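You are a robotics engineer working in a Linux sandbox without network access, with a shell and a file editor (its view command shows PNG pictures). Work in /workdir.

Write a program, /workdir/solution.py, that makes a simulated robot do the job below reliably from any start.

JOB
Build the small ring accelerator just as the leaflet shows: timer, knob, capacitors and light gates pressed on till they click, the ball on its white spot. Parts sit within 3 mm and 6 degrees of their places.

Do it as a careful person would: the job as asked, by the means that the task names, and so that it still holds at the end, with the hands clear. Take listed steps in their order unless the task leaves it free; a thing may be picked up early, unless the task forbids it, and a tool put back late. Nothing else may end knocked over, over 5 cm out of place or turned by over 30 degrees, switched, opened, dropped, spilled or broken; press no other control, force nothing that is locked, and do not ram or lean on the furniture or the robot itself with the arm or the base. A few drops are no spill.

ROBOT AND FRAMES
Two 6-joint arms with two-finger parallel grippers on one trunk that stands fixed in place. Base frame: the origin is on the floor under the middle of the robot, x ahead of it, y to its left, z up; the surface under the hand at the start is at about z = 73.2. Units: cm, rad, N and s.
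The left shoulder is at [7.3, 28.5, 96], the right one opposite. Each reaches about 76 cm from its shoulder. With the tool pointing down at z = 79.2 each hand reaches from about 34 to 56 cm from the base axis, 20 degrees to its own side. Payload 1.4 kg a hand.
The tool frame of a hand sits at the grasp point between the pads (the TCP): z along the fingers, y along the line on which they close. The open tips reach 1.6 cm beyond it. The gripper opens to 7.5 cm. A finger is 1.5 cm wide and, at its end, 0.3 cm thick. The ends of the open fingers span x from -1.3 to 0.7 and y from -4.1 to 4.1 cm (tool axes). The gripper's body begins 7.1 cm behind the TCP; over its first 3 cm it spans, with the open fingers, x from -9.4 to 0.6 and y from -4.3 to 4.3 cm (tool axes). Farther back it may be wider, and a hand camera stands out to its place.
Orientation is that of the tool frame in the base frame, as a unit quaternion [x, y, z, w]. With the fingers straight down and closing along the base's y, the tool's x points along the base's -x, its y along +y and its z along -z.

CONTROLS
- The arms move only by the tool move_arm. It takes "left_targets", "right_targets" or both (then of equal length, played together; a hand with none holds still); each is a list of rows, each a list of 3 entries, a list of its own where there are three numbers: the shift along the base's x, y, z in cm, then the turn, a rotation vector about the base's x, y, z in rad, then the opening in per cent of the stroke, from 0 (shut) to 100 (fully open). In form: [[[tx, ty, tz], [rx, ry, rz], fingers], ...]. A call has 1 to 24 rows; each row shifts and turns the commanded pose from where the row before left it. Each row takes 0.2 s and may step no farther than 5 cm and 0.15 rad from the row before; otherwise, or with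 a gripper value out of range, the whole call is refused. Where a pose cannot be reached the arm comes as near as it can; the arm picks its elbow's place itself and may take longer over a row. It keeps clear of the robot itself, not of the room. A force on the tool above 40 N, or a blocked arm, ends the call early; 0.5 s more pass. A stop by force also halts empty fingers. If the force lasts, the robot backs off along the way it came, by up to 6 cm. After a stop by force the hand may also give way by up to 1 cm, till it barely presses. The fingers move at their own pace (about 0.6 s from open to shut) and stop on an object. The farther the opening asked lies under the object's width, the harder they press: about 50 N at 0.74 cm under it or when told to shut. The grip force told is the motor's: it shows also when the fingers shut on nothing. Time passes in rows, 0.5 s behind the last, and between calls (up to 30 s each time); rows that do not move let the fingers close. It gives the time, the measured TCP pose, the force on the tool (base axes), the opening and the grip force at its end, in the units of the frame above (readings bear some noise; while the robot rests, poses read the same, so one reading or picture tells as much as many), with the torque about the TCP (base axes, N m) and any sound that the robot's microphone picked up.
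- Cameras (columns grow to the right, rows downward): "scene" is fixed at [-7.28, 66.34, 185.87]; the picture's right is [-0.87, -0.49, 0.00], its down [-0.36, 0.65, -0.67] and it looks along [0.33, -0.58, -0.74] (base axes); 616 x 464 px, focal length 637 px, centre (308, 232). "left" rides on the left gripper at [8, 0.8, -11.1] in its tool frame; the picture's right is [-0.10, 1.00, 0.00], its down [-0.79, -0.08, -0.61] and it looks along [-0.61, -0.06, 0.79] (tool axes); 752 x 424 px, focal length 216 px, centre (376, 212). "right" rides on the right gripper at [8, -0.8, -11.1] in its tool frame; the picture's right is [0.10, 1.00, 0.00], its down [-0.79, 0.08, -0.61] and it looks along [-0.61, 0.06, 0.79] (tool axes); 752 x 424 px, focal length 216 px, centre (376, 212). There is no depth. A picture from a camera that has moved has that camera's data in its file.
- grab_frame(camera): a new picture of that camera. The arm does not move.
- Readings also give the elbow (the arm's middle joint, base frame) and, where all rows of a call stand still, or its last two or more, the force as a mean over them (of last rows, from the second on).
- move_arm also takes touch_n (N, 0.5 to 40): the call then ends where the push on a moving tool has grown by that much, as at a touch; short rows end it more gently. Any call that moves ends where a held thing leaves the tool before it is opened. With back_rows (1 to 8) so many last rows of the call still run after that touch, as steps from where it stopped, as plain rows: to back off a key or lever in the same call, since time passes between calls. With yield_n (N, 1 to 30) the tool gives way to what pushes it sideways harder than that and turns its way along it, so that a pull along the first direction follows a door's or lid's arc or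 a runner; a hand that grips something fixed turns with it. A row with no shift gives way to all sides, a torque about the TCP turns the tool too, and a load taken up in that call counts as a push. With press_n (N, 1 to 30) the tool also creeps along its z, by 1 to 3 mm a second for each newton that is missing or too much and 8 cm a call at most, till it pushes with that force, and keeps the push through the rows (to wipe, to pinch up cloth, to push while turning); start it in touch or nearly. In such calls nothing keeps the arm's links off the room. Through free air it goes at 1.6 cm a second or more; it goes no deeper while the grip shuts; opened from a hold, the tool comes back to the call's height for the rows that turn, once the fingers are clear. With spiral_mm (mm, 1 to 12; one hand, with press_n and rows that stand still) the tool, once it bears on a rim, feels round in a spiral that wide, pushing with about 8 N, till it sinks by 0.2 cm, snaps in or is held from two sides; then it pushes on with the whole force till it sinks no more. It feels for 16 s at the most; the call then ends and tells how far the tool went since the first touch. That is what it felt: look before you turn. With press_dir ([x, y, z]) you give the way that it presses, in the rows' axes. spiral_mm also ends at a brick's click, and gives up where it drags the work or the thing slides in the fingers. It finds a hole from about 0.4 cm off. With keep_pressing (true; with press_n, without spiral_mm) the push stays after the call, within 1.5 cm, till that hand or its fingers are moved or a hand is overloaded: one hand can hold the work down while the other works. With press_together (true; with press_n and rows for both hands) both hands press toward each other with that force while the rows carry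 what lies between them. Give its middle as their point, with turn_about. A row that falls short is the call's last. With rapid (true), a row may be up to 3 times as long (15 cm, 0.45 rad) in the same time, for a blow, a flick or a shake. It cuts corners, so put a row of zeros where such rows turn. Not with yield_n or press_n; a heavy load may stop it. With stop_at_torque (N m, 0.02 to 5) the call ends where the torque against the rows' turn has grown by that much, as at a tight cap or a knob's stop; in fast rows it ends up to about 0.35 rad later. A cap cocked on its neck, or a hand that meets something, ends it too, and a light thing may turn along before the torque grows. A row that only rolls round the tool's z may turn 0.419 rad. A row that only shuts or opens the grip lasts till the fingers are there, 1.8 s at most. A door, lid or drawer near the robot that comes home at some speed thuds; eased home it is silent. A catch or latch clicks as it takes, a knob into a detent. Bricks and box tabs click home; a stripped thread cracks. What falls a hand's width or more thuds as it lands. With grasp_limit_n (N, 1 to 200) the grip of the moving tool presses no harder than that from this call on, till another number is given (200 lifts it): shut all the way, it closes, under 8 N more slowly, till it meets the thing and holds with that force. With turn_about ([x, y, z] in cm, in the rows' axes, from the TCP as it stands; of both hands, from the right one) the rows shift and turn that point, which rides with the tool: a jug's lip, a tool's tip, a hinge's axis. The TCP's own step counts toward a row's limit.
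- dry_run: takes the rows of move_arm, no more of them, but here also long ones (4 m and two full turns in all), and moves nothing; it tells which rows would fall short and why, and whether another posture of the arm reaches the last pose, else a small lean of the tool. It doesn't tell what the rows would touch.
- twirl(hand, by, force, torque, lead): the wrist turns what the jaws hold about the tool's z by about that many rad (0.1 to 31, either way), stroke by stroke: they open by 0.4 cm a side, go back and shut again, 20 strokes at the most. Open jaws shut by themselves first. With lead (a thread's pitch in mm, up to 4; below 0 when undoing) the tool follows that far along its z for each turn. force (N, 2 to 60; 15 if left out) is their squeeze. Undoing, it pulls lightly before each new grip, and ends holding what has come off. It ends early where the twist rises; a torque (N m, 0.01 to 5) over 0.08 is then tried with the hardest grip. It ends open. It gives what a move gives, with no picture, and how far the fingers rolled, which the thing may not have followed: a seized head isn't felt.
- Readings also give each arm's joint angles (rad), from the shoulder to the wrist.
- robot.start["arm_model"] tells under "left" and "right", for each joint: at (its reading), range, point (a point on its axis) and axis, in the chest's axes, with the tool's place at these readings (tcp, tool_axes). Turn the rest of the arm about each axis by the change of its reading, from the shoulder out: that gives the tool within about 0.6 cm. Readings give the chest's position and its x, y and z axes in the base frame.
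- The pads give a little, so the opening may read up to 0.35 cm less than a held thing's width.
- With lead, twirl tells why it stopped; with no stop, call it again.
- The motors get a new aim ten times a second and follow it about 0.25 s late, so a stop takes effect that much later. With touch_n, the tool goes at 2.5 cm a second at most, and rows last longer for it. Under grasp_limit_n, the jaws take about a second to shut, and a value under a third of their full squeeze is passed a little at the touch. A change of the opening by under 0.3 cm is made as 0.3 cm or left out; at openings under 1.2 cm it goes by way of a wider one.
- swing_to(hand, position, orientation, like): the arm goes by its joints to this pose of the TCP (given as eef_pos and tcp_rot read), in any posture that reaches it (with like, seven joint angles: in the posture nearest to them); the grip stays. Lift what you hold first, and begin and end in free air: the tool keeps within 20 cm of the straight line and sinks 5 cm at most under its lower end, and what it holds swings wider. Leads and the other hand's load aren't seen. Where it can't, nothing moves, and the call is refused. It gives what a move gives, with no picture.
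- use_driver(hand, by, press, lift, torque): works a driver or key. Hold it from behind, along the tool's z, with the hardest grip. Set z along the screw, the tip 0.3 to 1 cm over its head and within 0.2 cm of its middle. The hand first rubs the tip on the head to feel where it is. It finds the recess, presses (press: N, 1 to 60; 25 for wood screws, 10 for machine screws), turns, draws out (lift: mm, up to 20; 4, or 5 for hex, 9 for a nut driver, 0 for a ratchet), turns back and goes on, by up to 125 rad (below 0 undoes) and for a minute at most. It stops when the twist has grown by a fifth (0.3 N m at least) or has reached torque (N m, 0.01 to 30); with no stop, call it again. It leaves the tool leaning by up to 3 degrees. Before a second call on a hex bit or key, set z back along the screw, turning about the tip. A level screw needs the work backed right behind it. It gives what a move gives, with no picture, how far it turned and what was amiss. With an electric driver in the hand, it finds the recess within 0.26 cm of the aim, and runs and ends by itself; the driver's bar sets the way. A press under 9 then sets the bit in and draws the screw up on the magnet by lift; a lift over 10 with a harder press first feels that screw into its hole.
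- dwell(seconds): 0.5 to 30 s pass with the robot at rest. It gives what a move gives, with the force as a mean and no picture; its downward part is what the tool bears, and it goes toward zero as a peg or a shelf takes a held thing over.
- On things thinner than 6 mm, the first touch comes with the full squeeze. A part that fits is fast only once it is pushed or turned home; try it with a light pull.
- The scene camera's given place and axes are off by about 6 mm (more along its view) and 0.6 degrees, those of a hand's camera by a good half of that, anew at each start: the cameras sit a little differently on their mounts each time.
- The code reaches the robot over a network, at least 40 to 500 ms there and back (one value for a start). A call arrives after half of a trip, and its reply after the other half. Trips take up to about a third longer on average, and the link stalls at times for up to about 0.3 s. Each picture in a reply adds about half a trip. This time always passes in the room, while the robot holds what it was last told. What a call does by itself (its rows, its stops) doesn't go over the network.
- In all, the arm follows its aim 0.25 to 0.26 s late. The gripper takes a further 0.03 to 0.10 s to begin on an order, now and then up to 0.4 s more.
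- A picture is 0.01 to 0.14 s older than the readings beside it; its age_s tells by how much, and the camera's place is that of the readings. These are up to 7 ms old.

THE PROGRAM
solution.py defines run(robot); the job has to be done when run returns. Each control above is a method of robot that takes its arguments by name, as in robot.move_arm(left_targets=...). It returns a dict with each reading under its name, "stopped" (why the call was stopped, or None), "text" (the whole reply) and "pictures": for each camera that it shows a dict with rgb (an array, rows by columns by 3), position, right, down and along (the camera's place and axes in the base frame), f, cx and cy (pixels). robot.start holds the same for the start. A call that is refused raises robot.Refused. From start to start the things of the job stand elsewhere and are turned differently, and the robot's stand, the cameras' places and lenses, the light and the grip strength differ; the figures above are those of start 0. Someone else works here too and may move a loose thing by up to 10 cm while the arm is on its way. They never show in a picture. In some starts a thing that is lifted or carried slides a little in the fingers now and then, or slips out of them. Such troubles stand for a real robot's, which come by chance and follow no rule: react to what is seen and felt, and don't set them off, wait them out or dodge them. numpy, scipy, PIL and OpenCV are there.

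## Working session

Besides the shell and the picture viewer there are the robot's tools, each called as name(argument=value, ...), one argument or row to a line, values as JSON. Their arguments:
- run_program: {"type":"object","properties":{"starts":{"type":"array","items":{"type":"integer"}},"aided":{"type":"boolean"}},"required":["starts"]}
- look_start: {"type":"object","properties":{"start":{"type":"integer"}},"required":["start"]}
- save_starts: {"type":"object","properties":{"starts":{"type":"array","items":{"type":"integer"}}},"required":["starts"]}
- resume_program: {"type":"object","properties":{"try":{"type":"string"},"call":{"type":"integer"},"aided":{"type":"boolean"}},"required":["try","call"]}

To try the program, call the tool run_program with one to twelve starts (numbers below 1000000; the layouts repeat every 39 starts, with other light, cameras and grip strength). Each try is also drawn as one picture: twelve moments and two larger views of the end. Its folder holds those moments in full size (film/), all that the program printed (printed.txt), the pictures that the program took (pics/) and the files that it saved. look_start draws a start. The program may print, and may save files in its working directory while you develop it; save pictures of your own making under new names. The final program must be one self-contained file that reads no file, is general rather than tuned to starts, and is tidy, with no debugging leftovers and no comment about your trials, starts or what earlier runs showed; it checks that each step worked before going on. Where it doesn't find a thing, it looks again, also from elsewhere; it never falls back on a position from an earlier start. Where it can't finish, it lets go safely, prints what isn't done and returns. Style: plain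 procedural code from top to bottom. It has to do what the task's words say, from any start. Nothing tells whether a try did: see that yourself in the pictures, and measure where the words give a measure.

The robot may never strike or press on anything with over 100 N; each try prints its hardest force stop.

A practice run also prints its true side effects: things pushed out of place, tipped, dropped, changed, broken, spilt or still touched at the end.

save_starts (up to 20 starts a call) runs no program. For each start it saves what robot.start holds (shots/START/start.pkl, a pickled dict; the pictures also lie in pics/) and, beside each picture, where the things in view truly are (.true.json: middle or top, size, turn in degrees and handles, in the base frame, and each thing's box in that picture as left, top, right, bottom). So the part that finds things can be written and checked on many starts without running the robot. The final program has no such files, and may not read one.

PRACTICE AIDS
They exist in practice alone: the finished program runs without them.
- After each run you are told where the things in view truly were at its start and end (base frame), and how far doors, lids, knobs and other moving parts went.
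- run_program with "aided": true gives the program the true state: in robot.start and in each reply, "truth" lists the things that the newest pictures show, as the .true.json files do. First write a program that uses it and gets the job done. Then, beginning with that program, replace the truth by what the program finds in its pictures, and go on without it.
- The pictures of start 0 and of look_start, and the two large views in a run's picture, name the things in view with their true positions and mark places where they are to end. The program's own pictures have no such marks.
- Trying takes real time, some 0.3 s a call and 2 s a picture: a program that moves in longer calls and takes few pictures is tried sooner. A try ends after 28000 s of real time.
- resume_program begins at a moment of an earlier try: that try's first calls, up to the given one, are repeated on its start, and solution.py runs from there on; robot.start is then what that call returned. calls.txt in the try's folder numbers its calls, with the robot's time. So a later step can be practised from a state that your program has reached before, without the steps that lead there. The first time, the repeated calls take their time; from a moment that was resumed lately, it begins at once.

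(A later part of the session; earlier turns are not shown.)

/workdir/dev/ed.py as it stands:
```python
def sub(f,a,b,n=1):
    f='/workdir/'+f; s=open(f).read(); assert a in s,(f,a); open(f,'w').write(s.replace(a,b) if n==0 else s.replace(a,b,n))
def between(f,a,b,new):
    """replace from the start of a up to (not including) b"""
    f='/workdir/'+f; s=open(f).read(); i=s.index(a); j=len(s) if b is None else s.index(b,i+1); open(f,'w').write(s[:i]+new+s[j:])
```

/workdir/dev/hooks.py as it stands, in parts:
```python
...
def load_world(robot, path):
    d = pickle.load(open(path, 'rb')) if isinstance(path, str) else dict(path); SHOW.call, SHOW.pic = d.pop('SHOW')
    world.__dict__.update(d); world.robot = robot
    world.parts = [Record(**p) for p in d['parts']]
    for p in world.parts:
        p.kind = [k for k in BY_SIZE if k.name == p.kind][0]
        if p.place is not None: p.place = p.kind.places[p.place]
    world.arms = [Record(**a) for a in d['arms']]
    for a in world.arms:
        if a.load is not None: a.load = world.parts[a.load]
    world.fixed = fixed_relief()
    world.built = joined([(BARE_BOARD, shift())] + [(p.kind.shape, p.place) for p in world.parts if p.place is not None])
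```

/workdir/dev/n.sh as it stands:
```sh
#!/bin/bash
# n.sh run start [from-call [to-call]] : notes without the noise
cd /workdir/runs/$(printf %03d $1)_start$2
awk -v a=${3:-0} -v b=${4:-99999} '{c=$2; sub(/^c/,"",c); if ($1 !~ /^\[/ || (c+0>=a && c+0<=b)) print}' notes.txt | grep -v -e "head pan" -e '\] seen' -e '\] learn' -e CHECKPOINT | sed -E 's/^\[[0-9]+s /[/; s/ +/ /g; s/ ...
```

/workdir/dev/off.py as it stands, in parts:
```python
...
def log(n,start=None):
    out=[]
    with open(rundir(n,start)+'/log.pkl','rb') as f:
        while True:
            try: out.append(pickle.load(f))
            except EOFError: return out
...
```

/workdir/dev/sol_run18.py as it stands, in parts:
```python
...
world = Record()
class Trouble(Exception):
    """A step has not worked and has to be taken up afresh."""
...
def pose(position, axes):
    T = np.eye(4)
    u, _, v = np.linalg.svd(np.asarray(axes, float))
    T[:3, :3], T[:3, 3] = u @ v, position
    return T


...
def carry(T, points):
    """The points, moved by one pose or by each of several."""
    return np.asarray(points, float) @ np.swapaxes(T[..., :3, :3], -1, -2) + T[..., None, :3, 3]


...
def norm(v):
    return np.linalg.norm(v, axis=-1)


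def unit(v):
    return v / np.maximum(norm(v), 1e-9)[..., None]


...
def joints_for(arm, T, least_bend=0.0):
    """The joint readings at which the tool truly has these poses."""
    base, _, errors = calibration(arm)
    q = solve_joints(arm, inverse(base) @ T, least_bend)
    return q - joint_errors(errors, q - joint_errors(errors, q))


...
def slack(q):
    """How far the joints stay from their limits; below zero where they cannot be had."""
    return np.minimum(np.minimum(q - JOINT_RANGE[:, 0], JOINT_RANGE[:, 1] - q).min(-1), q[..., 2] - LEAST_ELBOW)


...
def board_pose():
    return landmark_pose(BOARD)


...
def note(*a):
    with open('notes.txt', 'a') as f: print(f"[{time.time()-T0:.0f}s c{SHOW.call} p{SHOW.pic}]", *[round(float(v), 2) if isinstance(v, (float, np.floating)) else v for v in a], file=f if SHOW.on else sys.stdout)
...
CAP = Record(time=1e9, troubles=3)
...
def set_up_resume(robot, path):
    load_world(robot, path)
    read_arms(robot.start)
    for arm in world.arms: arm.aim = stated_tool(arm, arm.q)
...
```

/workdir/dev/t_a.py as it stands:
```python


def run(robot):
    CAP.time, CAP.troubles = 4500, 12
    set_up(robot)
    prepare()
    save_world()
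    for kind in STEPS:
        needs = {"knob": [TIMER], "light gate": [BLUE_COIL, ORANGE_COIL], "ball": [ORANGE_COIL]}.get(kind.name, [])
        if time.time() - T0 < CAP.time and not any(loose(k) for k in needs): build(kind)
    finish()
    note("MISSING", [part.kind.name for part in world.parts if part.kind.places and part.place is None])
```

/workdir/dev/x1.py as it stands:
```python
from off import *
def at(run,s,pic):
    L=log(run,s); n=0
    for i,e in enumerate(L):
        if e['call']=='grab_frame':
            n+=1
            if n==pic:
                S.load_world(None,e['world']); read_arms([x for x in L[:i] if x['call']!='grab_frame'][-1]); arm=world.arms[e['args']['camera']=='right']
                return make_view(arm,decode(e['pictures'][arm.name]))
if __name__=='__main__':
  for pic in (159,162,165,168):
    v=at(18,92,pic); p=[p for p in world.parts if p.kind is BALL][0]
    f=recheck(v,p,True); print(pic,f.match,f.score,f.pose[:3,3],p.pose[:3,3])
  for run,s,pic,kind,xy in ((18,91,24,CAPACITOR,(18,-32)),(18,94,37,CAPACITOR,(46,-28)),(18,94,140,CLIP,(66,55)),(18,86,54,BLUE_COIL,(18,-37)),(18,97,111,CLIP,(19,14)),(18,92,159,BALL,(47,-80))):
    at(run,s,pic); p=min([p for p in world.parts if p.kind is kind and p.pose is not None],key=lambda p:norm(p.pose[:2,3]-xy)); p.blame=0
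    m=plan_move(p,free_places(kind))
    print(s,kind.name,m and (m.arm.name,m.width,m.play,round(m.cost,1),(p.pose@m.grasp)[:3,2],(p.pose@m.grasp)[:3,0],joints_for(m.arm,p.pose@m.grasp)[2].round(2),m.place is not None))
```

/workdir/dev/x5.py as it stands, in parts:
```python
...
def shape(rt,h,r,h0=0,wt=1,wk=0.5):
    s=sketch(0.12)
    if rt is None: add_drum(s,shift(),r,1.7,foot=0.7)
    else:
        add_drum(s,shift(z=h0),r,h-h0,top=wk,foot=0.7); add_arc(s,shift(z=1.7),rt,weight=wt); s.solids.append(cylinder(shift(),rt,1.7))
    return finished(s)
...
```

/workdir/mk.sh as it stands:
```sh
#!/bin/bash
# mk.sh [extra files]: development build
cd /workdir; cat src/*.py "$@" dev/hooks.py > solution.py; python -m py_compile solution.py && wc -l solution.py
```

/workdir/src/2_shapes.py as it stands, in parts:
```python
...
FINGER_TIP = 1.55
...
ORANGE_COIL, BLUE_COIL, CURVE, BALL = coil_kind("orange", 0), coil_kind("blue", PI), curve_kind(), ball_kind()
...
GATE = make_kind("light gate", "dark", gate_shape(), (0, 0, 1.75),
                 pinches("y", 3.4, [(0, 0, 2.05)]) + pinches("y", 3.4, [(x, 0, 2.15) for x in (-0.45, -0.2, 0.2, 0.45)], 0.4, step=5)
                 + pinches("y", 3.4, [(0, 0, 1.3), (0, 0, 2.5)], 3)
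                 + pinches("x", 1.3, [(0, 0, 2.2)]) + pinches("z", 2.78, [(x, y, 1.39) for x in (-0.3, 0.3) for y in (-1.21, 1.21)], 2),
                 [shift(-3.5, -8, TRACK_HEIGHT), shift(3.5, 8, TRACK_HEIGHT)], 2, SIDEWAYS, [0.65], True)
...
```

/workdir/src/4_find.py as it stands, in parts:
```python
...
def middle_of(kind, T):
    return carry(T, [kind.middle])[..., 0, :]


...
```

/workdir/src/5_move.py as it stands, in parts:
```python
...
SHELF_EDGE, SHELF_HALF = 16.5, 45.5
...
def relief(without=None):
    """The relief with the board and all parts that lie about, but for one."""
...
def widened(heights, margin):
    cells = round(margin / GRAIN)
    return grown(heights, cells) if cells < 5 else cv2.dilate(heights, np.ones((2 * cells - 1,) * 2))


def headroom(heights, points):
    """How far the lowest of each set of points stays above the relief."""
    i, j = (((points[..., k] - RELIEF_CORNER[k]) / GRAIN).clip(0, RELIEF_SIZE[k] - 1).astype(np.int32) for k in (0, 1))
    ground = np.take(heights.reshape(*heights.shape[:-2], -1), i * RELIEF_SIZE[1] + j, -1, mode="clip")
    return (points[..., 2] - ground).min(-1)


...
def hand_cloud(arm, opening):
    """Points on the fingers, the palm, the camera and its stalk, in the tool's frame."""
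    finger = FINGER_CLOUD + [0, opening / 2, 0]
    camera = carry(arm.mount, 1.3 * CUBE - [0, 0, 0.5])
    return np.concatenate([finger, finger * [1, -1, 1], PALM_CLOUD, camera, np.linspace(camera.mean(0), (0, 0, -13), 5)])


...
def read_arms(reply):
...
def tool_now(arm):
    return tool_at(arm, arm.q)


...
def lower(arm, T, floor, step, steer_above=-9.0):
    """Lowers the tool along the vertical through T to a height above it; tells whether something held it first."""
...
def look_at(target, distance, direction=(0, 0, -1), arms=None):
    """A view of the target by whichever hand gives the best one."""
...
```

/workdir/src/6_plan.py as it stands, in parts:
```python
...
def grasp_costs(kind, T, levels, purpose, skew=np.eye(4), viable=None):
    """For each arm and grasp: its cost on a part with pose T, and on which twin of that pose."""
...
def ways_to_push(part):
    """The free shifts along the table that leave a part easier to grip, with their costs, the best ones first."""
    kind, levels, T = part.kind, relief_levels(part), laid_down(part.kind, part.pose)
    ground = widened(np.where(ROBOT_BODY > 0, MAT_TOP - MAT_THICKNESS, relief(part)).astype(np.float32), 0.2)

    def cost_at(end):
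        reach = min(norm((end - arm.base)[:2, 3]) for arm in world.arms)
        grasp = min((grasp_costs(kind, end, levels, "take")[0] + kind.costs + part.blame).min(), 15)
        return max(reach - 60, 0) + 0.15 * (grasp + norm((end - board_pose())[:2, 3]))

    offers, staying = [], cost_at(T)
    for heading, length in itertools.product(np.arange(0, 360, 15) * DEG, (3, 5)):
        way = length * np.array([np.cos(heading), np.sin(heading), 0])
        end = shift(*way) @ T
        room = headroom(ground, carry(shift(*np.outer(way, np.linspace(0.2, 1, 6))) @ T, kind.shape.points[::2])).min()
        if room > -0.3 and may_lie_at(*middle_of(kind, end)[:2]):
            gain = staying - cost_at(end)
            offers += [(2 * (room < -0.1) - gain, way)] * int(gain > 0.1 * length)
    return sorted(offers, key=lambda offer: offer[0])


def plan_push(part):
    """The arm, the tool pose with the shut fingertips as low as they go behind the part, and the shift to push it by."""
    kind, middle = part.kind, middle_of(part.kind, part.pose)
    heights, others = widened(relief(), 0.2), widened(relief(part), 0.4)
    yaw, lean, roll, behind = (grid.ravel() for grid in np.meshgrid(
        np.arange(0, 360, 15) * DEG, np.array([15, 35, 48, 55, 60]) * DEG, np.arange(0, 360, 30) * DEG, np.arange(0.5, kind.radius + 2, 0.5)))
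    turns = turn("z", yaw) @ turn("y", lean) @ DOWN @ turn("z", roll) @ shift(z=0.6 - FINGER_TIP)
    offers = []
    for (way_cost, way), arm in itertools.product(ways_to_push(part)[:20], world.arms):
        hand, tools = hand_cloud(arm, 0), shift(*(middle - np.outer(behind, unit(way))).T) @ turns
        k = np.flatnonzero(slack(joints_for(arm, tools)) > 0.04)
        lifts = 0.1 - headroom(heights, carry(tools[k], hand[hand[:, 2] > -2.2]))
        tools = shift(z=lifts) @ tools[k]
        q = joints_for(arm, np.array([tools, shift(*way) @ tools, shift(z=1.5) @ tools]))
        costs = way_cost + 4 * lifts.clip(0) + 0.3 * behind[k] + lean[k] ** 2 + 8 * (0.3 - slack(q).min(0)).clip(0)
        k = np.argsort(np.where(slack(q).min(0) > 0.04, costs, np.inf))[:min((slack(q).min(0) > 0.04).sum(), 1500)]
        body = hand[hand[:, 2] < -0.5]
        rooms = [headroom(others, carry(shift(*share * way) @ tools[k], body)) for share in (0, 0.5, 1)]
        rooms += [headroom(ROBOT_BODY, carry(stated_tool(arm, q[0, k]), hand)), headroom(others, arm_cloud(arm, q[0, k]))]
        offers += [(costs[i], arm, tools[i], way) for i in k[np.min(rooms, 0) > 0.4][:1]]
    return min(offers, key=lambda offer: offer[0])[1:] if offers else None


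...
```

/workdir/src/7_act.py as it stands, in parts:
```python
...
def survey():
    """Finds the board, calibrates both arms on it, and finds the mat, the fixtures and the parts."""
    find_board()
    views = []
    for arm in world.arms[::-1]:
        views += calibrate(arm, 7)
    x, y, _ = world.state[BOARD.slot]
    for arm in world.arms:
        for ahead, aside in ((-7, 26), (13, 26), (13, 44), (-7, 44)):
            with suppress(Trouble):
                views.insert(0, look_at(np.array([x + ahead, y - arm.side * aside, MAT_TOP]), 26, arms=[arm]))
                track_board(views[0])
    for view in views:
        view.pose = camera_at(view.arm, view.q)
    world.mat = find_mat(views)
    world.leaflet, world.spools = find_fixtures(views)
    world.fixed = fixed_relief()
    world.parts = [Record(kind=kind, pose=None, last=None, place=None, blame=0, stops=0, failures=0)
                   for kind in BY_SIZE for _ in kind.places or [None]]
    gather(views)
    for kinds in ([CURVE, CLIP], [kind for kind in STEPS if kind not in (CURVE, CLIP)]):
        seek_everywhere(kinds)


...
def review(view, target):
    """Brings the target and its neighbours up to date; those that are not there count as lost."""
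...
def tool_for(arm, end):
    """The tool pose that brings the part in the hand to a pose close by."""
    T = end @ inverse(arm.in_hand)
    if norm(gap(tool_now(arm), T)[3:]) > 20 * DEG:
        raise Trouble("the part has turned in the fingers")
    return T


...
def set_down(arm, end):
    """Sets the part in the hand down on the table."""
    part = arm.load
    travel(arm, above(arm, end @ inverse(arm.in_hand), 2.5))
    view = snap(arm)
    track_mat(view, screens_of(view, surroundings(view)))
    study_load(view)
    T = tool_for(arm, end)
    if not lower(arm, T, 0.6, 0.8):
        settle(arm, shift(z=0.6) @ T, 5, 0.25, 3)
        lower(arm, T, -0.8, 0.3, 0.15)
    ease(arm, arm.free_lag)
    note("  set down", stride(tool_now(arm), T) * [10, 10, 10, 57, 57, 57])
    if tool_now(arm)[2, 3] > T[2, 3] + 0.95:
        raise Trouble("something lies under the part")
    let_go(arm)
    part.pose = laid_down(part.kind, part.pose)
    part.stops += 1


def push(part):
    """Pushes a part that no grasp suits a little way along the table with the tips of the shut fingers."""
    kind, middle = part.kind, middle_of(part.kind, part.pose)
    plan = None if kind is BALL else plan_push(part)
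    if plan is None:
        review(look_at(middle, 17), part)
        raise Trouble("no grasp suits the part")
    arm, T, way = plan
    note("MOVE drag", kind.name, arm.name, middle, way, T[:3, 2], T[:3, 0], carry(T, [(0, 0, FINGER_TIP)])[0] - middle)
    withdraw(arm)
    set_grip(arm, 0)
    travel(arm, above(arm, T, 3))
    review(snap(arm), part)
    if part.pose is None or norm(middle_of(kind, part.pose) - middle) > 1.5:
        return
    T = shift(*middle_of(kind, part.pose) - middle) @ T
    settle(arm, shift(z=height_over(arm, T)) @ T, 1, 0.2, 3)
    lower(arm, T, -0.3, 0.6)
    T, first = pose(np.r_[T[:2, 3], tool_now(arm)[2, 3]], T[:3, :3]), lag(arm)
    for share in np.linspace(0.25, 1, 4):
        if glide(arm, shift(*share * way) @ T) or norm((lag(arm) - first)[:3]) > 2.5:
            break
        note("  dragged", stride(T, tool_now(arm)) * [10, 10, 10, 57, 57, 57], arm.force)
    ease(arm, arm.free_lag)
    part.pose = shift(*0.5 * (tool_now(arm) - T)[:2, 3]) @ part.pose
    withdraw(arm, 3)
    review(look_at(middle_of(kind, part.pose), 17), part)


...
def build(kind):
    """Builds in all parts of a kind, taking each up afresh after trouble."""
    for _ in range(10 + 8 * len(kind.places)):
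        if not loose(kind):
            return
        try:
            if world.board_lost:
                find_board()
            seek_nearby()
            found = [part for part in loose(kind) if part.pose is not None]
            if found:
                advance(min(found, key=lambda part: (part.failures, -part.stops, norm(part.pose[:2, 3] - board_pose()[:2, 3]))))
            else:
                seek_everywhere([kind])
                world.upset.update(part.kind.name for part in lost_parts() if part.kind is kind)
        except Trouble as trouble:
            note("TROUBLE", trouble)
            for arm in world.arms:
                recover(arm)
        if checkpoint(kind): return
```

View /workdir/v/a.png

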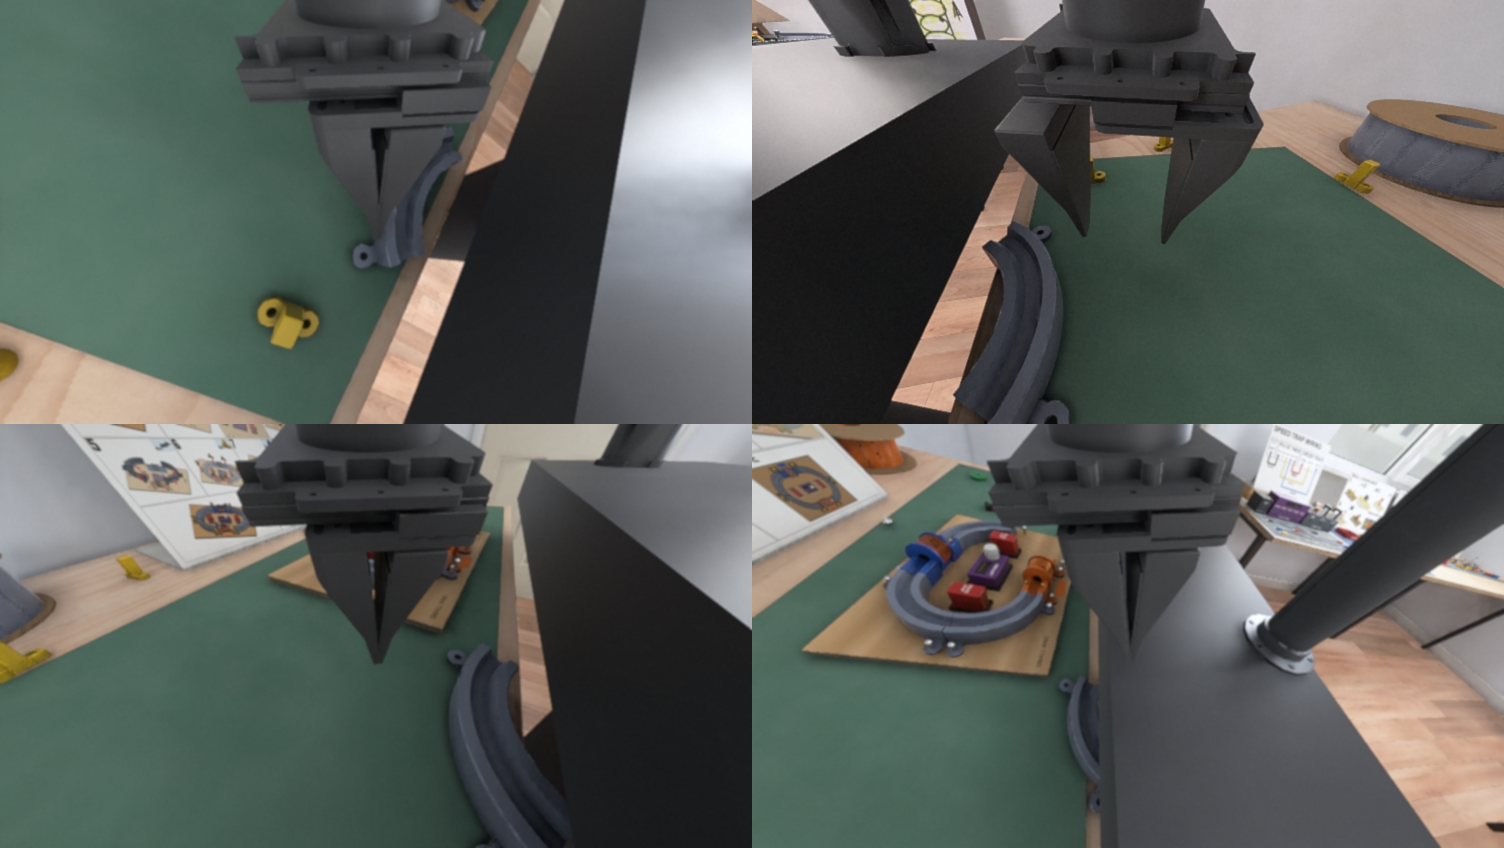

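```bash
cd /workdir && dev/n.sh 20 171 900 1112 | grep -E "MOVE|True" | cut -c1-150 | awk '/MOVE/{print; n=0} !/MOVE/{n++; if(n==2) print}'; dev/n.sh 20 175 795 841 | grep -E "MOVE" | cut -c1-150;  dev/n.sh 20 171 965 982 | grep -E "lower|dragged" | cut -c1-130
```

```text
[c902 p142] MOVE drag light gate right [68.7 -66.3 73.6] [-4.3 2.5 0. ] [0.8 -0.2 -0.5 ] [-0.2 -0.9 0. ] [0.9 -0.3 1.0]
[c922 p144] recheck light gate True 0.7 0.7 [17.8 -9.8 2.4 -0.8 1.2 4.4]
[c922 p144] MOVE drag light gate right [68.2 -66.1 73.8] [0. 5. 0.] [0.5 -0.5 -0.5] [0.7 0.7 -0. ] [0.3 -3.3 -0.3]
[c942 p146] recheck light gate True 0.7 0.6 [23.1 -0.3 -0.8 -3.0 -0.1 -31.9]
[c942 p146] MOVE drag light gate right [69.6 -63.3 73.6] [-4.3 2.5 0. ] [0.7 -0.2 -0.5] [-0.2 -0.9 0. ] [0.9 -0.3 1. ]
[c962 p148] recheck light gate True 0.7 0.7 [14.9 -11.2 0.1 -0.2 0.2 2.4]
[c962 p148] MOVE drag light gate right [68.5 -63.0 73.6] [-4.3 -2.5 0. ] [0.7 -0.2 -0.5] [-0.2 -0.9 0. ] [3.0 1.3 -0.3]
[c983 p150] recheck light gate True 0.6 0.7 [19.1 -29.8 4.0 2.4 -2.8 -3.2]
[c983 p150] MOVE drag light gate right [68.4 -66.6 73.8] [-4.3 2.5 0. ] [0.6 -0.6 -0.5 ] [0.7 0.7 -0. ] [0.8 -0.6 1.0]
[c1004 p152] recheck light gate True 0.7 0.7 [16.8 -6.2 0.7 -0.6 -0.1 0.4]
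[c1004 p152] MOVE drag light gate right [68.2 -66.1 73.6] [-4.3 2.5 0. ] [0.7 -0.2 -0.5] [-0.2 -0.9 0. ] [0.9 -0.3 1.0]
[c1024 p154] recheck light gate True 0.6 0.7 [18.6 -11.7 1.9 -0.3 1.2 3.0]
[c1024 p154] MOVE drag light gate right [68.3 -66.0 73.8] [-4.3 2.5 0. ] [0.5 -0.5 -0.5] [0.7 0.7 -0. ] [0.7 -0.6 1. ]
[c1044 p156] recheck light gate True 0.6 0.6 [21.7 -11.1 1.7 -1.8 1.1 -2.6]
[c1044 p156] MOVE drag light gate right [68.3 -65.5 73.8] [0. 5. 0.] [0.5 -0.5 -0.5] [0.7 0.7 -0. ] [0.3 -3.3 -0.5]
[c1065 p158] recheck light gate True 0.7 0.6 [14.2 6.4 -0.1 -1.7 0.6 -0.1]
[c1065 p158] MOVE drag light gate right [69.8 -62.6 73.6] [0. 5. 0.] [0.5 -0.5 -0.5] [0.7 0.7 -0. ] [0.3 -3.3 -0.3 ]
[c1085 p160] recheck light gate True 0.7 0.6 [12.6 5.2 0.3 -0.4 0.1 1.2]
[c1085 p160] MOVE drag light gate right [71. -60.1 73.6] [-4.3 2.5 0. ] [0.7 -0.4 -0.5] [0.5 0.8 -0. ] [0.8 -0.5 1. ]
[c1109 p162] recheck light gate True 0.7 0.7 [-1.9 3.8 0.2 1.4 2.1 1.0]
[c1109 p162] MOVE light gate right [68.5 -58.6 73.6] 2.7 1.0 to [35.3 -49.1 73.8] False 14.4 [0.5 -0.5 -0.6]
[c796 p138] MOVE drag light gate right [58.3 -78.0 73.7] [1.2 4.8 0. ] [0.4 -0.7 -0.5] [0.8 0.5 -0. ] [-0.6 -3.8 -0.3]
[c818 p140] MOVE drag light gate right [60.6 -75.5 73.6] [-2.5 4.3 0. ] [0.6 -0.6 -0.5 ] [0.7 0.7 -0. ] [1.1 -1.6 0.7]
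[c840 p142] MOVE light gate right [58.2 -71.4 73.6] 3.4 1.0 to [26.6 -3.0 73.8] False 13.5 [0.3 -0.6 -0.6]
[c967 p149] lower [-1.0 -1.1 -31.0 -0.1 -0.0 -0.1] lag [0. 0. 0.] [-4.5 2. 2. ]
[c968 p149] lower [0.5 1.2 -26.7 -0.0 -0.1 0.0] lag [0.5 1.2 -1.7] [-0.7 0.8 1.5]
[c969 p149] lower [0.4 -0.5 -19.2 0.3 -0.0 0.0] lag [1.0 0.6 -0.2 ] [-2.6 0.3 1.3]
[c970 p149] lower [-0.7 -1.3 -13.4 0.2 0.1 -0.2] lag [0.3 -0.7 -0.4] [1.7 -0.6 -0.4]
[c971 p149] lower [-0.5 0.1 -9.3 -0.0 0.1 -0.0] lag [-0.2 -0.5 -2.3] [-6. 2.6 2. ]
[c972 p149] lower [1.0 0.6 -2.4 -0.1 -0.0 0.0] lag [0.8 0.0 -1.3] [-0.8 1.4 1. ]
[c974 p149] dragged [-6.4 -2.4 2.8 -0.4 -0.9 0.5] [6. -1.4 -2.4]
[c975 p149] dragged [-20.7 -12.3 0.8 -0.0 -0.2 0.3] [-1.4 1. 1.4]
[c976 p149] dragged [-28.3 -17.5 3.2 -0.2 -0.8 0.1] [1. -0.6 0.1]
[c977 p149] dragged [-39.1 -24.4 7.3 -0.3 -0.8 0.3] [2.7 0. 0.5]
```

```bash
cd /workdir && for d in runs/01[678]_start*; do if grep -q "MOVE drag" $d/notes.txt; then echo $d; grep -E "MOVE drag|MOVE" $d/notes.txt | grep -A1 "MOVE drag" | grep -v '^--' | sed -E 's/^\[[0-9]+s /[/; s/ +/ /g; s/\[ /[/g; s/(\.[0-9])[0-9]+/\1/g' | cut -c1-100 | head -8; fi; done; grep -n -A32 "^def drag" dev/sol_run18.py | grep -v note
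```

```text
runs/016_start40
[c459 p87] MOVE drag track curve left [18.5 11.8 74.3] [4.6 -3.8 0. ] [-0.2 0.0 -0.9] [-0.9 -0.2 0.2
[c483 p89] MOVE track curve right [21.3 8.8 74.2] 3.2 1.0 to [26.0 -29.5 74.2 ] True 1.0 [-0. -0. -1
runs/016_start5
[c1038 p158] MOVE drag light gate right [67.6 -64.8 73.6] [1.0 5.9 0. ] [0.5 -0.5 -0.6] [0.7 0.7 -0.
[c1054 p160] MOVE drag light gate right [67.9 -64.8 73.6] [1.0 5.9 0. ] [0.5 -0.5 -0.6] [0.7 0.7 -0.
[c1068 p162] MOVE drag light gate right [67.5 -64.6 73.6] [1.0 5.9 0. ] [0.5 -0.5 -0.6] [0.7 0.7 -0.
[c1092 p164] MOVE drag light gate right [68.0 -63.7 73.6] [-1.0 5.9 0. ] [0.5 -0.5 -0.6] [0.7 0.7 -0
[c1118 p167] MOVE light gate right [68.0 -63.5 73.6] 3.4 2.2 to [34.5 5.3 73.2] False 10.4 [0.6 -0.4
runs/016_start54
[c915 p150] MOVE drag light gate right [69.2 -66.1 73.6 ] [1.0 5.9 0. ] [0.7 -0.2 -0.5] [-0.2 -0.9 0
[c938 p152] MOVE drag light gate right [70.4 -63.0 73.6] [-1.0 5.9 0. ] [0.7 -0.2 -0.5] [-0.2 -0.9 0
[c960 p154] MOVE drag light gate right [70.8 -62.2 73.6] [-1.0 5.9 0. ] [0.7 -0.4 -0.5] [0.5 0.8 -0.
[c984 p156] MOVE drag light gate right [70.8 -60.7 73.6] [-4.6 3.8 0. ] [0.7 -0.1 -0.6] [-0.2 -0.9 0
[c1009 p158] MOVE light gate right [69.2 -60.3 74. ] 3.4 2.2 to [33.5 5.8 73.8] False 16.4 [0.2 -0.7
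[c1012 p159] MOVE drag light gate right [70.4 -60.7 73.6] [-4.6 3.8 0. ] [0.7 -0.1 -0.6] [-0.2 -0.9 
[c1042 p161] MOVE light gate right [69.3 -59.3 73.8] 3.4 2.2 to [33.5 5.8 73.8] False 15.1 [0.4 -0.6
runs/017_start41
[c110 p34] MOVE drag ball left [39.7 -5.0 76.8 ] [1.0 -5.9 0. ] [0.0 -0.2 -0.9] [0.2 0.9 -0.2]
[c140 p36] MOVE ball left [38.8 -5.0 76.8 ] 1.4 1.0 to [39.2 -5.0 77.4] True 34.5 [-0. 0. -1.]
runs/017_start47
[c246 p54] MOVE drag ball left [24.0 -13.7 76.6] [5.6 2.0 0. ] [-0.1 -0.1 -0.9] [-0.9 -0.2 0.2]
[c252 p56] MOVE ball right [24.0 -13.6 76.9 ] 1.4 1.0 to [24.0 -13.8 77.4] True 34.8 [0. 0. -1.]
runs/018_start97
[c771 p134] MOVE drag light gate right [58.2 -77.9 73.6] [-1.0 5.9 0. ] [0.5 -0.5 -0.5] [0.7 0.7 -0.
[c797 p137] MOVE drag light gate right [58.4 -78.2 73.6] [-1.0 5.9 0. ] [0.7 -0.4 -0.5] [-0.5 -0.8 0
[c815 p140] MOVE drag light gate right [58.5 -78.2 73.6] [-1.0 5.9 0. ] [0.7 -0.4 -0.5] [-0.5 -0.8 0
[c842 p143] MOVE drag light gate right [57.9 -77.7 73.6] [1.0 5.9 0. ] [0.6 -0.3 -0.6] [-0.5 -0.8 0.
[c868 p146] MOVE drag light gate right [58.2 -79.0 73.6] [-1.0 5.9 0. ] [0.7 -0.4 -0.5] [-0.5 -0.8 0
[c895 p149] MOVE drag light gate right [57.9 -79.5 73.6] [1.0 5.9 0. ] [0.7 -0.4 -0.5] [-0.5 -0.8 0.
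[c909 p151] MOVE drag light gate right [57.7 -79.6 73.6] [1.0 5.9 0. ] [0.7 -0.4 -0.5] [-0.5 -0.8 0.
[c933 p153] MOVE drag light gate right [58.1 -79.1 73.6] [-1.0 5.9 0. ] [0.7 -0.4 -0.5] [-0.5 -0.8 0
2178:def drag(part):
2179-    """Draws a part that no grasp suits a little way along the table, under the tips of the shut fingers."""
2180-    kind, middle = part.kind, middle_of(part.kind, part.pose)
2181-    plan = None if kind is BALL else plan_drag(part)
2182-    if plan is None:
2183-        review(look_at(middle, 17), part)
2184-        raise Trouble("no grasp suits the part")
2185-    arm, T, way = plan
2187-    withdraw(arm)
2188-    set_grip(arm, 0)
2189-    travel(arm, above(arm, T, 3))
2190-    review(snap(arm), part)
2191-    if part.pose is None or norm(middle_of(kind, part.pose) - middle) > 1.5:
2192-        return
2193-    T = shift(*middle_of(kind, part.pose) - middle) @ T
2194-    settle(arm, shift(z=height_over(arm, T)) @ T, 1, 0.2, 3)
2195-    if lower(arm, T, -1.0, 0.3, 0.2):
2196-        send(arm, [np.r_[way, 0, 0, 0] / 12] * 12 + [np.zeros(6)])
2198-        part.pose = shift(*(tool_now(arm) - T)[:2, 3]) @ part.pose
2199-        ease(arm, arm.free_lag)
2200-    withdraw(arm, 3)
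2201-    review(look_at(middle_of(kind, part.pose), 17), part)
2202-
2203-
2204-def recover(arm):
2205-    """After trouble, leaves the hand empty and clear of the work."""
2206-    wait(0.5)
2207-    part = arm.load
2208-    for choose in (stop_for_load, lambda arm: arm.origin):
2209-        try:
2210-            if arm.load is not None and holds(arm, arm.width):
```

```bash
cd /workdir/dev && cat > e1.py <<'E'
from ed import *
sub('src/6_plan.py','''        reach = min(norm((end - arm.base)[:2, 3]) for arm in world.arms)
        grasp = min((grasp_costs(kind, end, levels, "take")[0] + kind.costs + part.blame).min(), 15)
        return max(reach - 60, 0) + 0.15 * (grasp + norm((end - board_pose())[:2, 3]))
''','''        reach = min(norm((end - arm.base)[:2, 3]) for arm in world.arms)
        from_shelf = np.hypot(end[0, 3] - SHELF_EDGE + 8, max(abs(end[1, 3]) - SHELF_HALF, 0)) - 8
        grasp = min((grasp_costs(kind, end, levels, "take")[0] + kind.costs + part.blame).min(), 15)
        return max(reach - 60, 0) + 3 * max(6 - from_shelf, 0) + 0.15 * (grasp + norm((end - board_pose())[:2, 3]))
''')
sub('src/6_plan.py','''            offers += [(2 * (room < -0.1) - gain, way)] * int(gain > 0.1 * length)
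''','''            tried = sum(unit(way) @ unit(other) > 0.8 for other in part.vain_pushes)
            offers += [(2 * (room < -0.1) + 3 * tried - gain, way)] * int(gain > 0.1 * length)
''')
sub('src/6_plan.py','''        k = np.argsort(np.where(slack(q).min(0) > 0.04, costs, np.inf))[:min((slack(q).min(0) > 0.04).sum(), 1500)]
''','''        usable = (slack(q).min(0) > 0.04) & (middle[2] + lifts < top + 1)
        k = np.argsort(np.where(usable, costs, np.inf))[:min(usable.sum(), 1500)]
''')
sub('src/6_plan.py','''    heights, others = widened(relief(), 0.2), widened(relief(part), 0.4)
''','''    heights, others = widened(relief(), 0.2), widened(relief(part), 0.4)
    top = carry(part.pose, kind.shape.points)[:, 2].max()
''')
sub('src/7_act.py','stops=0, failures=0)','stops=0, failures=0, vain_pushes=[])')
sub('src/7_act.py','''    lower(arm, T, -0.3, 0.6)
''','''    on_top = carry(T, [(0, 0, FINGER_TIP)])[0, 2] > middle[2]
    lower(arm, T, -0.7 if on_top else -0.3, 0.5)
''')
sub('src/7_act.py','''    review(look_at(middle_of(kind, part.pose), 17), part)


def recover''','''    review(look_at(middle_of(kind, part.pose), 17), part)
    stayed = part.pose is not None and norm(middle_of(kind, part.pose) - middle) < 1.2
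    part.vain_pushes = part.vain_pushes + [way] if stayed else []


def recover''')
sub('src/7_act.py','range(10 + 8 * len(kind.places))','range(16 + 8 * len(kind.places))')
sub('dev/hooks.py',"    for p in world.parts:\n        p.kind =","    for p in world.parts:\n        p.__dict__.setdefault('vain_pushes', [])\n        p.kind =")
E
python e1.py; cd ..; ./mk.sh; cd dev; cat > x2.py <<'E'
from x1 import *
import time
for run,s,pic,kind,xy in ((20,79,78,CURVE,(18,12)),(20,79,80,CURVE,(18,12)),(20,79,82,CURVE,(18,12)),(18,97,140,GATE,(58,-78)),(20,171,142,GATE,(69,-66))):
    v=at(run,s,pic+1); p=min([p for p in world.parts if p.kind is kind and p.pose is not None],key=lambda p:norm(p.pose[:2,3]-xy)); p.blame=0
    t=time.time(); r=plan_push(p); m=middle_of(kind,p.pose)
    print(s,m,p.pose[:3,2],round(time.time()-t,1),r and (r[0].name,r[2],carry(r[1],[(0,0,FINGER_TIP)])[0]-m,r[1][:3,2],joints_for(r[0],r[1])))
E
python x2.py; ls ../runs/020_start79/cp | sed -n 12,22p
```

```text
2603 solution.py
79 [18.45 11.89 74.46] [ 0.01 -0.    1.  ] 6.0 ('left', array([ 3.54, -3.54,  0.  ]), array([-0.51,  0.35,  1.55]), array([-0.26,  0.  , -0.97]), array([0.68, 0.47, 2.23, 0.63, 1.4 , 0.66]))
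79 [16.89  9.15 74.4 ] [ 0.   -0.01  1.  ] 5.7 None
79 [16.12  8.15 74.16] [ 0.01 -0.    1.  ] 5.0 None
97 [ 58.51 -78.23  73.66] [ 0.57 -0.82 -0.  ] 2.1 ('right', array([0., 5., 0.]), array([ 0.45, -2.76,  0.57]), array([ 0.75, -0.43, -0.5 ]), array([-0.76,  1.51,  0.72, -0.13,  1.36, -1.72]))
171 [ 68.78 -66.33  73.67] [-0.27 -0.96 -0.01] 1.9 ('right', array([-4.33,  2.5 ,  0.  ]), array([ 0.93, -0.38,  1.01]), array([ 0.84, -0.22, -0.5 ]), array([-0.52,  1.44,  0.84, -0.17,  1.36, -1.68]))
0354.pkl
0388.pkl
0419.pkl
0443.pkl
0467.pkl
0486.pkl
0511.pkl
0642.pkl
0702.pkl
0706.pkl
0715.pkl
```

```bash
cd /workdir && cat > dev/t_r.py <<'E'


def run(robot):
    CAP.time, CAP.troubles = 900, 6
    set_up_resume(robot, '/workdir/runs/020_start79/cp/0419.pkl')
    build(CURVE)
    note("MISSING", [part.kind.name for part in world.parts if part.kind.places and part.place is None])
E
./mk.sh dev/t_r.py; sed -n 417,421p runs/020_start79/calls.txt | cut -c1-120
```

```text
2610 solution.py
417 619.9 s move_arm
418 621.0 s move_arm
419 621.3 s grab_frame
420 632.3 s move_arm
421 635.6 s move_arm
```

resume_program(
  try="020_start79",
  call=419,
  aided=true,
)

```text
start 79: the program ran to its end; ended at 657 s after 23 calls; force stops 0; side effects: none; picture: runs/021_start79/film.png
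truly, at the start (base frame, cm): ring board middle [33.7, -19.2, 74.7], turned -94.0 degrees; track curve middle [19.5, 11.8, 74.5], turned 3.0 degrees; track curve middle [31.3, 10.2, 74.5], turned -8.0 degrees; track curve middle [39.6, 10.5, 74.5], turned 2.0 degrees; track curve middle [47.8, 8.7, 74.5], turned -6.0 degrees; orange coil stage middle [39.3, -64.3, 75.6], turned 102.0 degrees; blue coil stage middle [31.1, -52.5, 75.6], turned 15.0 degrees; lock clip middle [56.8, 19.2, 74.8], turned 106.0 degrees; lock clip middle [68.2, 4.2, 74.7], turned -174.0 degrees; lock clip middle [48.9, 33.0, 74.7], turned 112.0 degrees; lock clip middle [23.1, 24.6, 74.9], turned 6.0 degrees; lock clip middle [40.9, 27.9, 74.9], turned -123.0 degrees; lock clip middle [35.3, 32.9, 74.7], turned -148.0 degrees; running ball middle [53.8, -31.0, 73.9], turned -97.0 degrees; light gate middle [40.4, -45.5, 73.9], turned -72.0 degrees; light gate middle [31.2, -61.6, 73.9], turned -158.0 degrees
truly, at the end (base frame, cm): ring board middle [33.7, -19.2, 74.7], turned -94.0 degrees; track curve middle [22.9, 8.3, 74.5], turned 2.0 degrees; track curve middle [38.0, -29.6, 75.6], turned -49.0 degrees; track curve middle [29.4, -8.9, 75.6], turned 131.0 degrees; track curve middle [39.4, -9.6, 75.6], turned 41.0 degrees; orange coil stage middle [25.1, -18.5, 76.7], turned -94.0 degrees; blue coil stage middle [42.4, -19.8, 76.7], turned 85.0 degrees; lock clip middle [56.8, 19.2, 74.8], turned 106.0 degrees; lock clip middle [68.2, 4.2, 74.7], turned -174.0 degrees; lock clip middle [48.9, 33.0, 74.7], turned 112.0 degrees; lock clip middle [23.1, 24.6, 74.9], turned 6.0 degrees; lock clip middle [40.9, 27.9, 74.9], turned -123.0 degrees; running ball middle [53.8, -31.0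, 73.9], turned -97.0 degrees; light gate middle [40.4, -45.5, 73.9], turned -72.0 degrees; light gate middle [31.2, -61.6, 73.9], turned -158.0 degrees; film capacitor middle [33.1, -26.8, 76.0], turned 86.0 degrees
```

```bash
cd /workdir && tail -12 runs/021_start79/notes.txt | cut -c1-200; cat runs/021_start79/printed.txt
```

```text
[1074s c433 p79]   dragged [-0.02 -1.65  0.26  1.45  1.91 -0.22] [-0.4  1.7  8.1]
[1076s c434 p79]   dragged [ 10.09 -11.14   0.58   1.28   1.61  -0.18] [-1.8  1.5  7. ]
[1078s c435 p79]   dragged [ 28.87 -28.45   0.23  -0.58  -0.06   0.03] [-2.5  2.2  5.6]
[1081s c436 p79]   dragged [ 35.77 -35.4   -0.05  -0.52  -0.18   0.52] [-3.4  2.1  8.2]
[1085s c438 p79]    rise [ 0.71 -0.49 -0.85 -0.07 -0.04 -0.11] lag [ 0.77 -0.47  4.17] [-1.9  0.1 -0.3]
[1087s c439 p79]    rise [  1.56  -0.34 -11.29  -0.14  -0.13   0.  ] lag [ 2.36 -0.8   4.88] [ 0.7  0.  -1.9]
[1091s c440 p79]    rise [ -1.12  -0.04 -31.25  -0.17   0.14  -0.07] lag [ 1.21 -0.85  3.63] [ 1.4 -1.  -1.3]
[1096s c442 p80] learn left mat 0.99 111 chi 3.2 [ 34.81 -19.61  -0.  ]
[1097s c442 p80]   recheck track curve True 0.88 0.57 [ 17.6  -16.05   0.51  -0.4    0.11   0.95]
[1097s c442 p80] CHECKPOINT 442
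[1097s c442 p80] MISSING ['track curve', 'lock clip', 'lock clip', 'lock clip', 'lock clip', 'lock clip', 'lock clip', 'light gate', 'light gate', 'ball']
[1097s c442 p80] END cpu 9.72 MB 334
```

```bash
cd /workdir/dev && cat > e1.py <<'E'
from ed import *
sub('src/6_plan.py','np.arange(0.5, kind.radius + 2, 0.5)))','np.arange(-2.5, kind.radius + 2, 0.5)))')
sub('src/6_plan.py','0.3 * behind[k] + lean[k] ** 2','0.3 * abs(behind[k]) + 3 * (behind[k] < 0.5) + lean[k] ** 2')
sub('src/6_plan.py','''        usable = (slack(q).min(0) > 0.04) & (middle[2] + lifts < top + 1)
''','''        usable = (slack(q).min(0) > 0.04) & (lifts < top + 1) & ((behind[k] > 0) | (lifts > top))
''')
sub('src/6_plan.py','kind.shape.points)[:, 2].max()\n','kind.shape.points)[:, 2].max() - middle[2]\n')
sub('src/6_plan.py','with the shut fingertips as low as they go behind the part,','with the shut fingertips behind the part or else on it,')
E
python e1.py; cd ..; ./mk.sh; cd dev; python x2.py
```

```text
2603 solution.py
79 [18.45 11.89 74.46] [ 0.01 -0.    1.  ] 8.8 ('left', array([ 3.54, -3.54,  0.  ]), array([-0.51,  0.35,  1.55]), array([-0.26,  0.  , -0.97]), array([0.68, 0.47, 2.23, 0.63, 1.4 , 0.66]))
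79 [16.89  9.15 74.4 ] [ 0.   -0.01  1.  ] 7.6 ('right', array([ 4.83, -1.29,  0.  ]), array([ 0.67, -0.09,  1.23]), array([-0.5 ,  0.29, -0.82]), array([ 1.09,  0.85,  1.53,  0.65,  0.98, -0.42]))
79 [16.12  8.15 74.16] [ 0.01 -0.    1.  ] 6.4 ('left', array([5., 0., 0.]), array([2.35, 0.04, 1.46]), array([-0.25,  0.07, -0.97]), array([0.78, 0.56, 2.09, 0.71, 1.43, 1.03]))
97 [ 58.51 -78.23  73.66] [ 0.57 -0.82 -0.  ] 2.3 ('right', array([0., 5., 0.]), array([ 0.45, -2.76,  0.57]), array([ 0.75, -0.43, -0.5 ]), array([-0.76,  1.51,  0.72, -0.13,  1.36, -1.72]))
171 [ 68.78 -66.33  73.67] [-0.27 -0.96 -0.01] 2.8 ('right', array([-4.33,  2.5 ,  0.  ]), array([ 0.93, -0.38,  1.01]), array([ 0.84, -0.22, -0.5 ]), array([-0.52,  1.44,  0.84, -0.17,  1.36, -1.68]))
```

```bash
cd /workdir && dev/n.sh 20 78 205 228 | grep -v -e rise -e settle | cut -c1-140 | head -24; echo; dev/n.sh 20 85 822 831 | grep -v -e rise -e settle | cut -c1-140; echo; dev/n.sh 20 79 60 68 | grep -v -e rise -e settle | cut -c1-140; echo; for s in "78 858 870" "88 893 904"; do dev/n.sh 20 $s | grep -E "held|caged|track|refit"; done
```

```text
[c205 p46] shut 1.7 50.1 [-0.2 -1.8 -2.7 0.3 0.2 0.1]
[c208 p47] refit 0.6 0.5 [0.0 -0.1 1.2 -0.3 0.9 0.6] free 0.0 [-4.5 -0.0 3.0 -0.4 14.4 -0.2]
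[c208 p47] SLID [-4.5 -0.0 3.0 -0.4 14.4 -0.2]
[c208 p47] lower [-1.6 -0.4 -33.9 12.5 -6.2 0.2] lag [0. 0. 0.] [-0.1 -0.5 -0.2]
[c209 p47] lower [-0.4 -0.0 -16.7 0.2 0.1 0.0] lag [-0.4 -0.0 0.4] [0.5 0.1 0.2]
[c210 p47] lower [-1.6 0.7 -14.9 0.2 0.0 0.2] lag [-2.1 0.7 -5.7] [-2.5 -2.8 14. ]
[c212 p47] set down [-2.1 0.3 -16.4 0.0 0.1 0.2]
[c212 p47] TROUBLE something lies under the part
[c216 p48] refit 0.4 0.7 [-1.0 -0.0 -0.1 -0. 0.6 0.2] free -0.1 [-1.2 -0.0 -0.1 -0.0 1.0 0.2]
[c216 p48] lower [0.9 1.0 -25.4 0.8 0.2 -0.3] lag [0. 0. 0.] [0.7 -0.1 -0.7]
[c217 p48] lower [-0.2 -0.4 -12.9 -0.0 0.1 -0.2] lag [-0.2 -0.4 0.8] [-0.2 0.3 0.6]
[c218 p48] lower [-0.1 -1.6 -6.5 -0.1 0. -0.0] lag [0. 0. 0.] [2.8 0.5 -0.9]
[c219 p48] lower [-0.6 1.0 -3.7 -0.0 -0.0 0.2] lag [-0.6 1.0 -0.1] [0.1 0.6 0.9]
[c220 p48] lower [-1.2 -0. -1.2 -0.2 0.1 0.2] lag [-1.8 1. -0.7 ] [-0.1 0.8 0.7]
[c221 p48] lower [-0.3 -0.1 0.0 -0.3 -0.1 0.1] lag [-0.9 0.8 -5.4] [-1.6 -1.8 2.8]
[c223 p48] set down [-0.7 -1.4 -0.7 -1.1 -1.2 -0.3]
[c227 p48] MOVE knob right [41.3 7.2 74.0] 1.9 1.0 to [40.3 -35.8 76.7] True 1.3 [0.1 -0.0 -0.9]

[c822 p135] shut 3.2 58.8 [1.0 -0.1 -0.3 0.0 -0.3 0.3]
[c825 p136] refit 0.7 0.6 [-0.3 -0.0 -0.5 0.0 0.0 0.4] free 0.0 [-2.0 -0.0 -1.1 0.1 7.8 0.7]
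[c825 p136] SLID [-2.0 -0.0 -1.1 0.1 7.8 0.7]
[c825 p136] lower [0.5 0.8 -25.8 -6.7 4.2 -1.0] lag [0. 0. 0.] [-0.4 -0.2 0.8]
[c826 p136] lower [1.4 -0.0 -13.0 -0.3 0.0 0.2 ] lag [1.4 0.0 0.8] [-2.1 0.7 1.2]
[c827 p136] lower [-1.2 0.9 -9.9 -0.1 -0.0 0.1] lag [0.1 0.9 -3.0] [-2.2 -0.5 3.9]
[c828 p136] lower [-2.1 1.3 -9.7 0.1 0.5 -0.2] lag [-2.1 2.2 -6.9] [-0.6 -1.2 6.9]
[c830 p136] set down [-0.6 1.2 -11.1 0. -0.3 0.3]
[c830 p136] TROUBLE something lies under the part

[c60 p26] shut 3.9 57.5 [1.8 -0.5 -1.4 -0.2 -0.2 -0.0]
[c63 p27] refit 0.7 0.7 [1.2 0.3 -0.3 0.0 -0.1 -0.2] free 0.0 [3.8 0. -0.7 -0.1 6.8 -0.0]
[c63 p27] SLID [3.8 0. -0.7 -0.1 6.8 -0.0]
[c63 p27] lower [-3.8 3.9 -26.0 -6.0 -3.7 0.2] lag [0. 0. 0.] [0.5 -0.1 -0.6]
[c64 p27] lower [0.8 -2.4 -11.7 -0.2 -0.8 -0.6] lag [0.6 -2.4 2.4 ] [-1. 0.4 8.7]
[c65 p27] lower [0.1 -1.2 -11.0 -0.3 -0.6 -1.2] lag [0.6 -3.6 -2.6] [-3.2 4. 14.6]
[c67 p27] set down [-1.4 -2.6 -13.2 0.1 -0.5 -1.9]
[c67 p27] TROUBLE something lies under the part

[c860 p147] caged 1.6 [1.0 0.8 -5.1 -0.1 -0.1 0.0]
[c865 p148] in track (0.5, 0.8, array([3.8, -8.0, 2.6]))
[c867 p149] in track (0.5, 0.5, array([4.0, -8.0, 2.6]))
[c869 p150] in track (0.6, 0.8, array([3.9, -8.0, 2.6]))
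[c893 p145] held at [0.2 -0.1 -4.4 -0.0 -0.3 -0.0] False
[c896 p145] caged 1.6 [-0.1 -0.8 -5.4 -0.4 -0.5 0.3]
[c901 p146] in track (0.5, 0.8, array([3.3, -8. , 2.6]))
[c903 p147] in track (0.5, 0.8, array([3.4, -8.0, 2.6]))
```

```bash
cd /workdir/dev && cat > x3.py <<'E'
from x1 import *
S.note=lambda *a:None
# hand clearance at the pose that set_down went for, from the last readings before it gave up
for s,pic,c,dz in ((78,47,210,1.5),(85,136,828,0.97),(79,27,65,1.1)):
    v=at(20,s,pic); L=log(20,s); read_arms(L[c]); arm=v.arm
    cl=carry(tool_now(arm),hand_cloud(arm,arm.opening)); H=relief()
    k=np.argmin([headroom(H,p[None]) for p in cl])
    print(s,'room at contact',headroom(H,cl),hand_cloud(arm,arm.opening)[k],cl[k])
E
python x3.py
```

```text
78 room at contact -0.25944206793793967 [ 8.18 -1.04 -9.5 ] [22.52 -2.19 75.46]
85 room at contact -0.523269630931722 [ 10.65  -0.26 -12.27] [38.55 17.27 72.68]
79 room at contact -0.4324403517756821 [  9.99   0.08 -11.54] [ 33.58 -38.67  72.77]
```

```bash
cd /workdir/dev && cat > e1.py <<'E'
from ed import *
sub('src/7_act.py','''    T = tool_for(arm, end)
    if not lower(arm, T, 0.6, 0.8):''','''    T = tool_for(arm, end)
    if headroom(relief(), carry(T, hand_cloud(arm, arm.opening))) < -0.35:
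        raise Trouble("the hand would come down before the part")
    if not lower(arm, T, 0.6, 0.8):''')
sub('dev/t_a.py','4500, 12','4000, 12')
E
python e1.py; cd ..; ./mk.sh dev/t_a.py
```

```text
2617 solution.py
```

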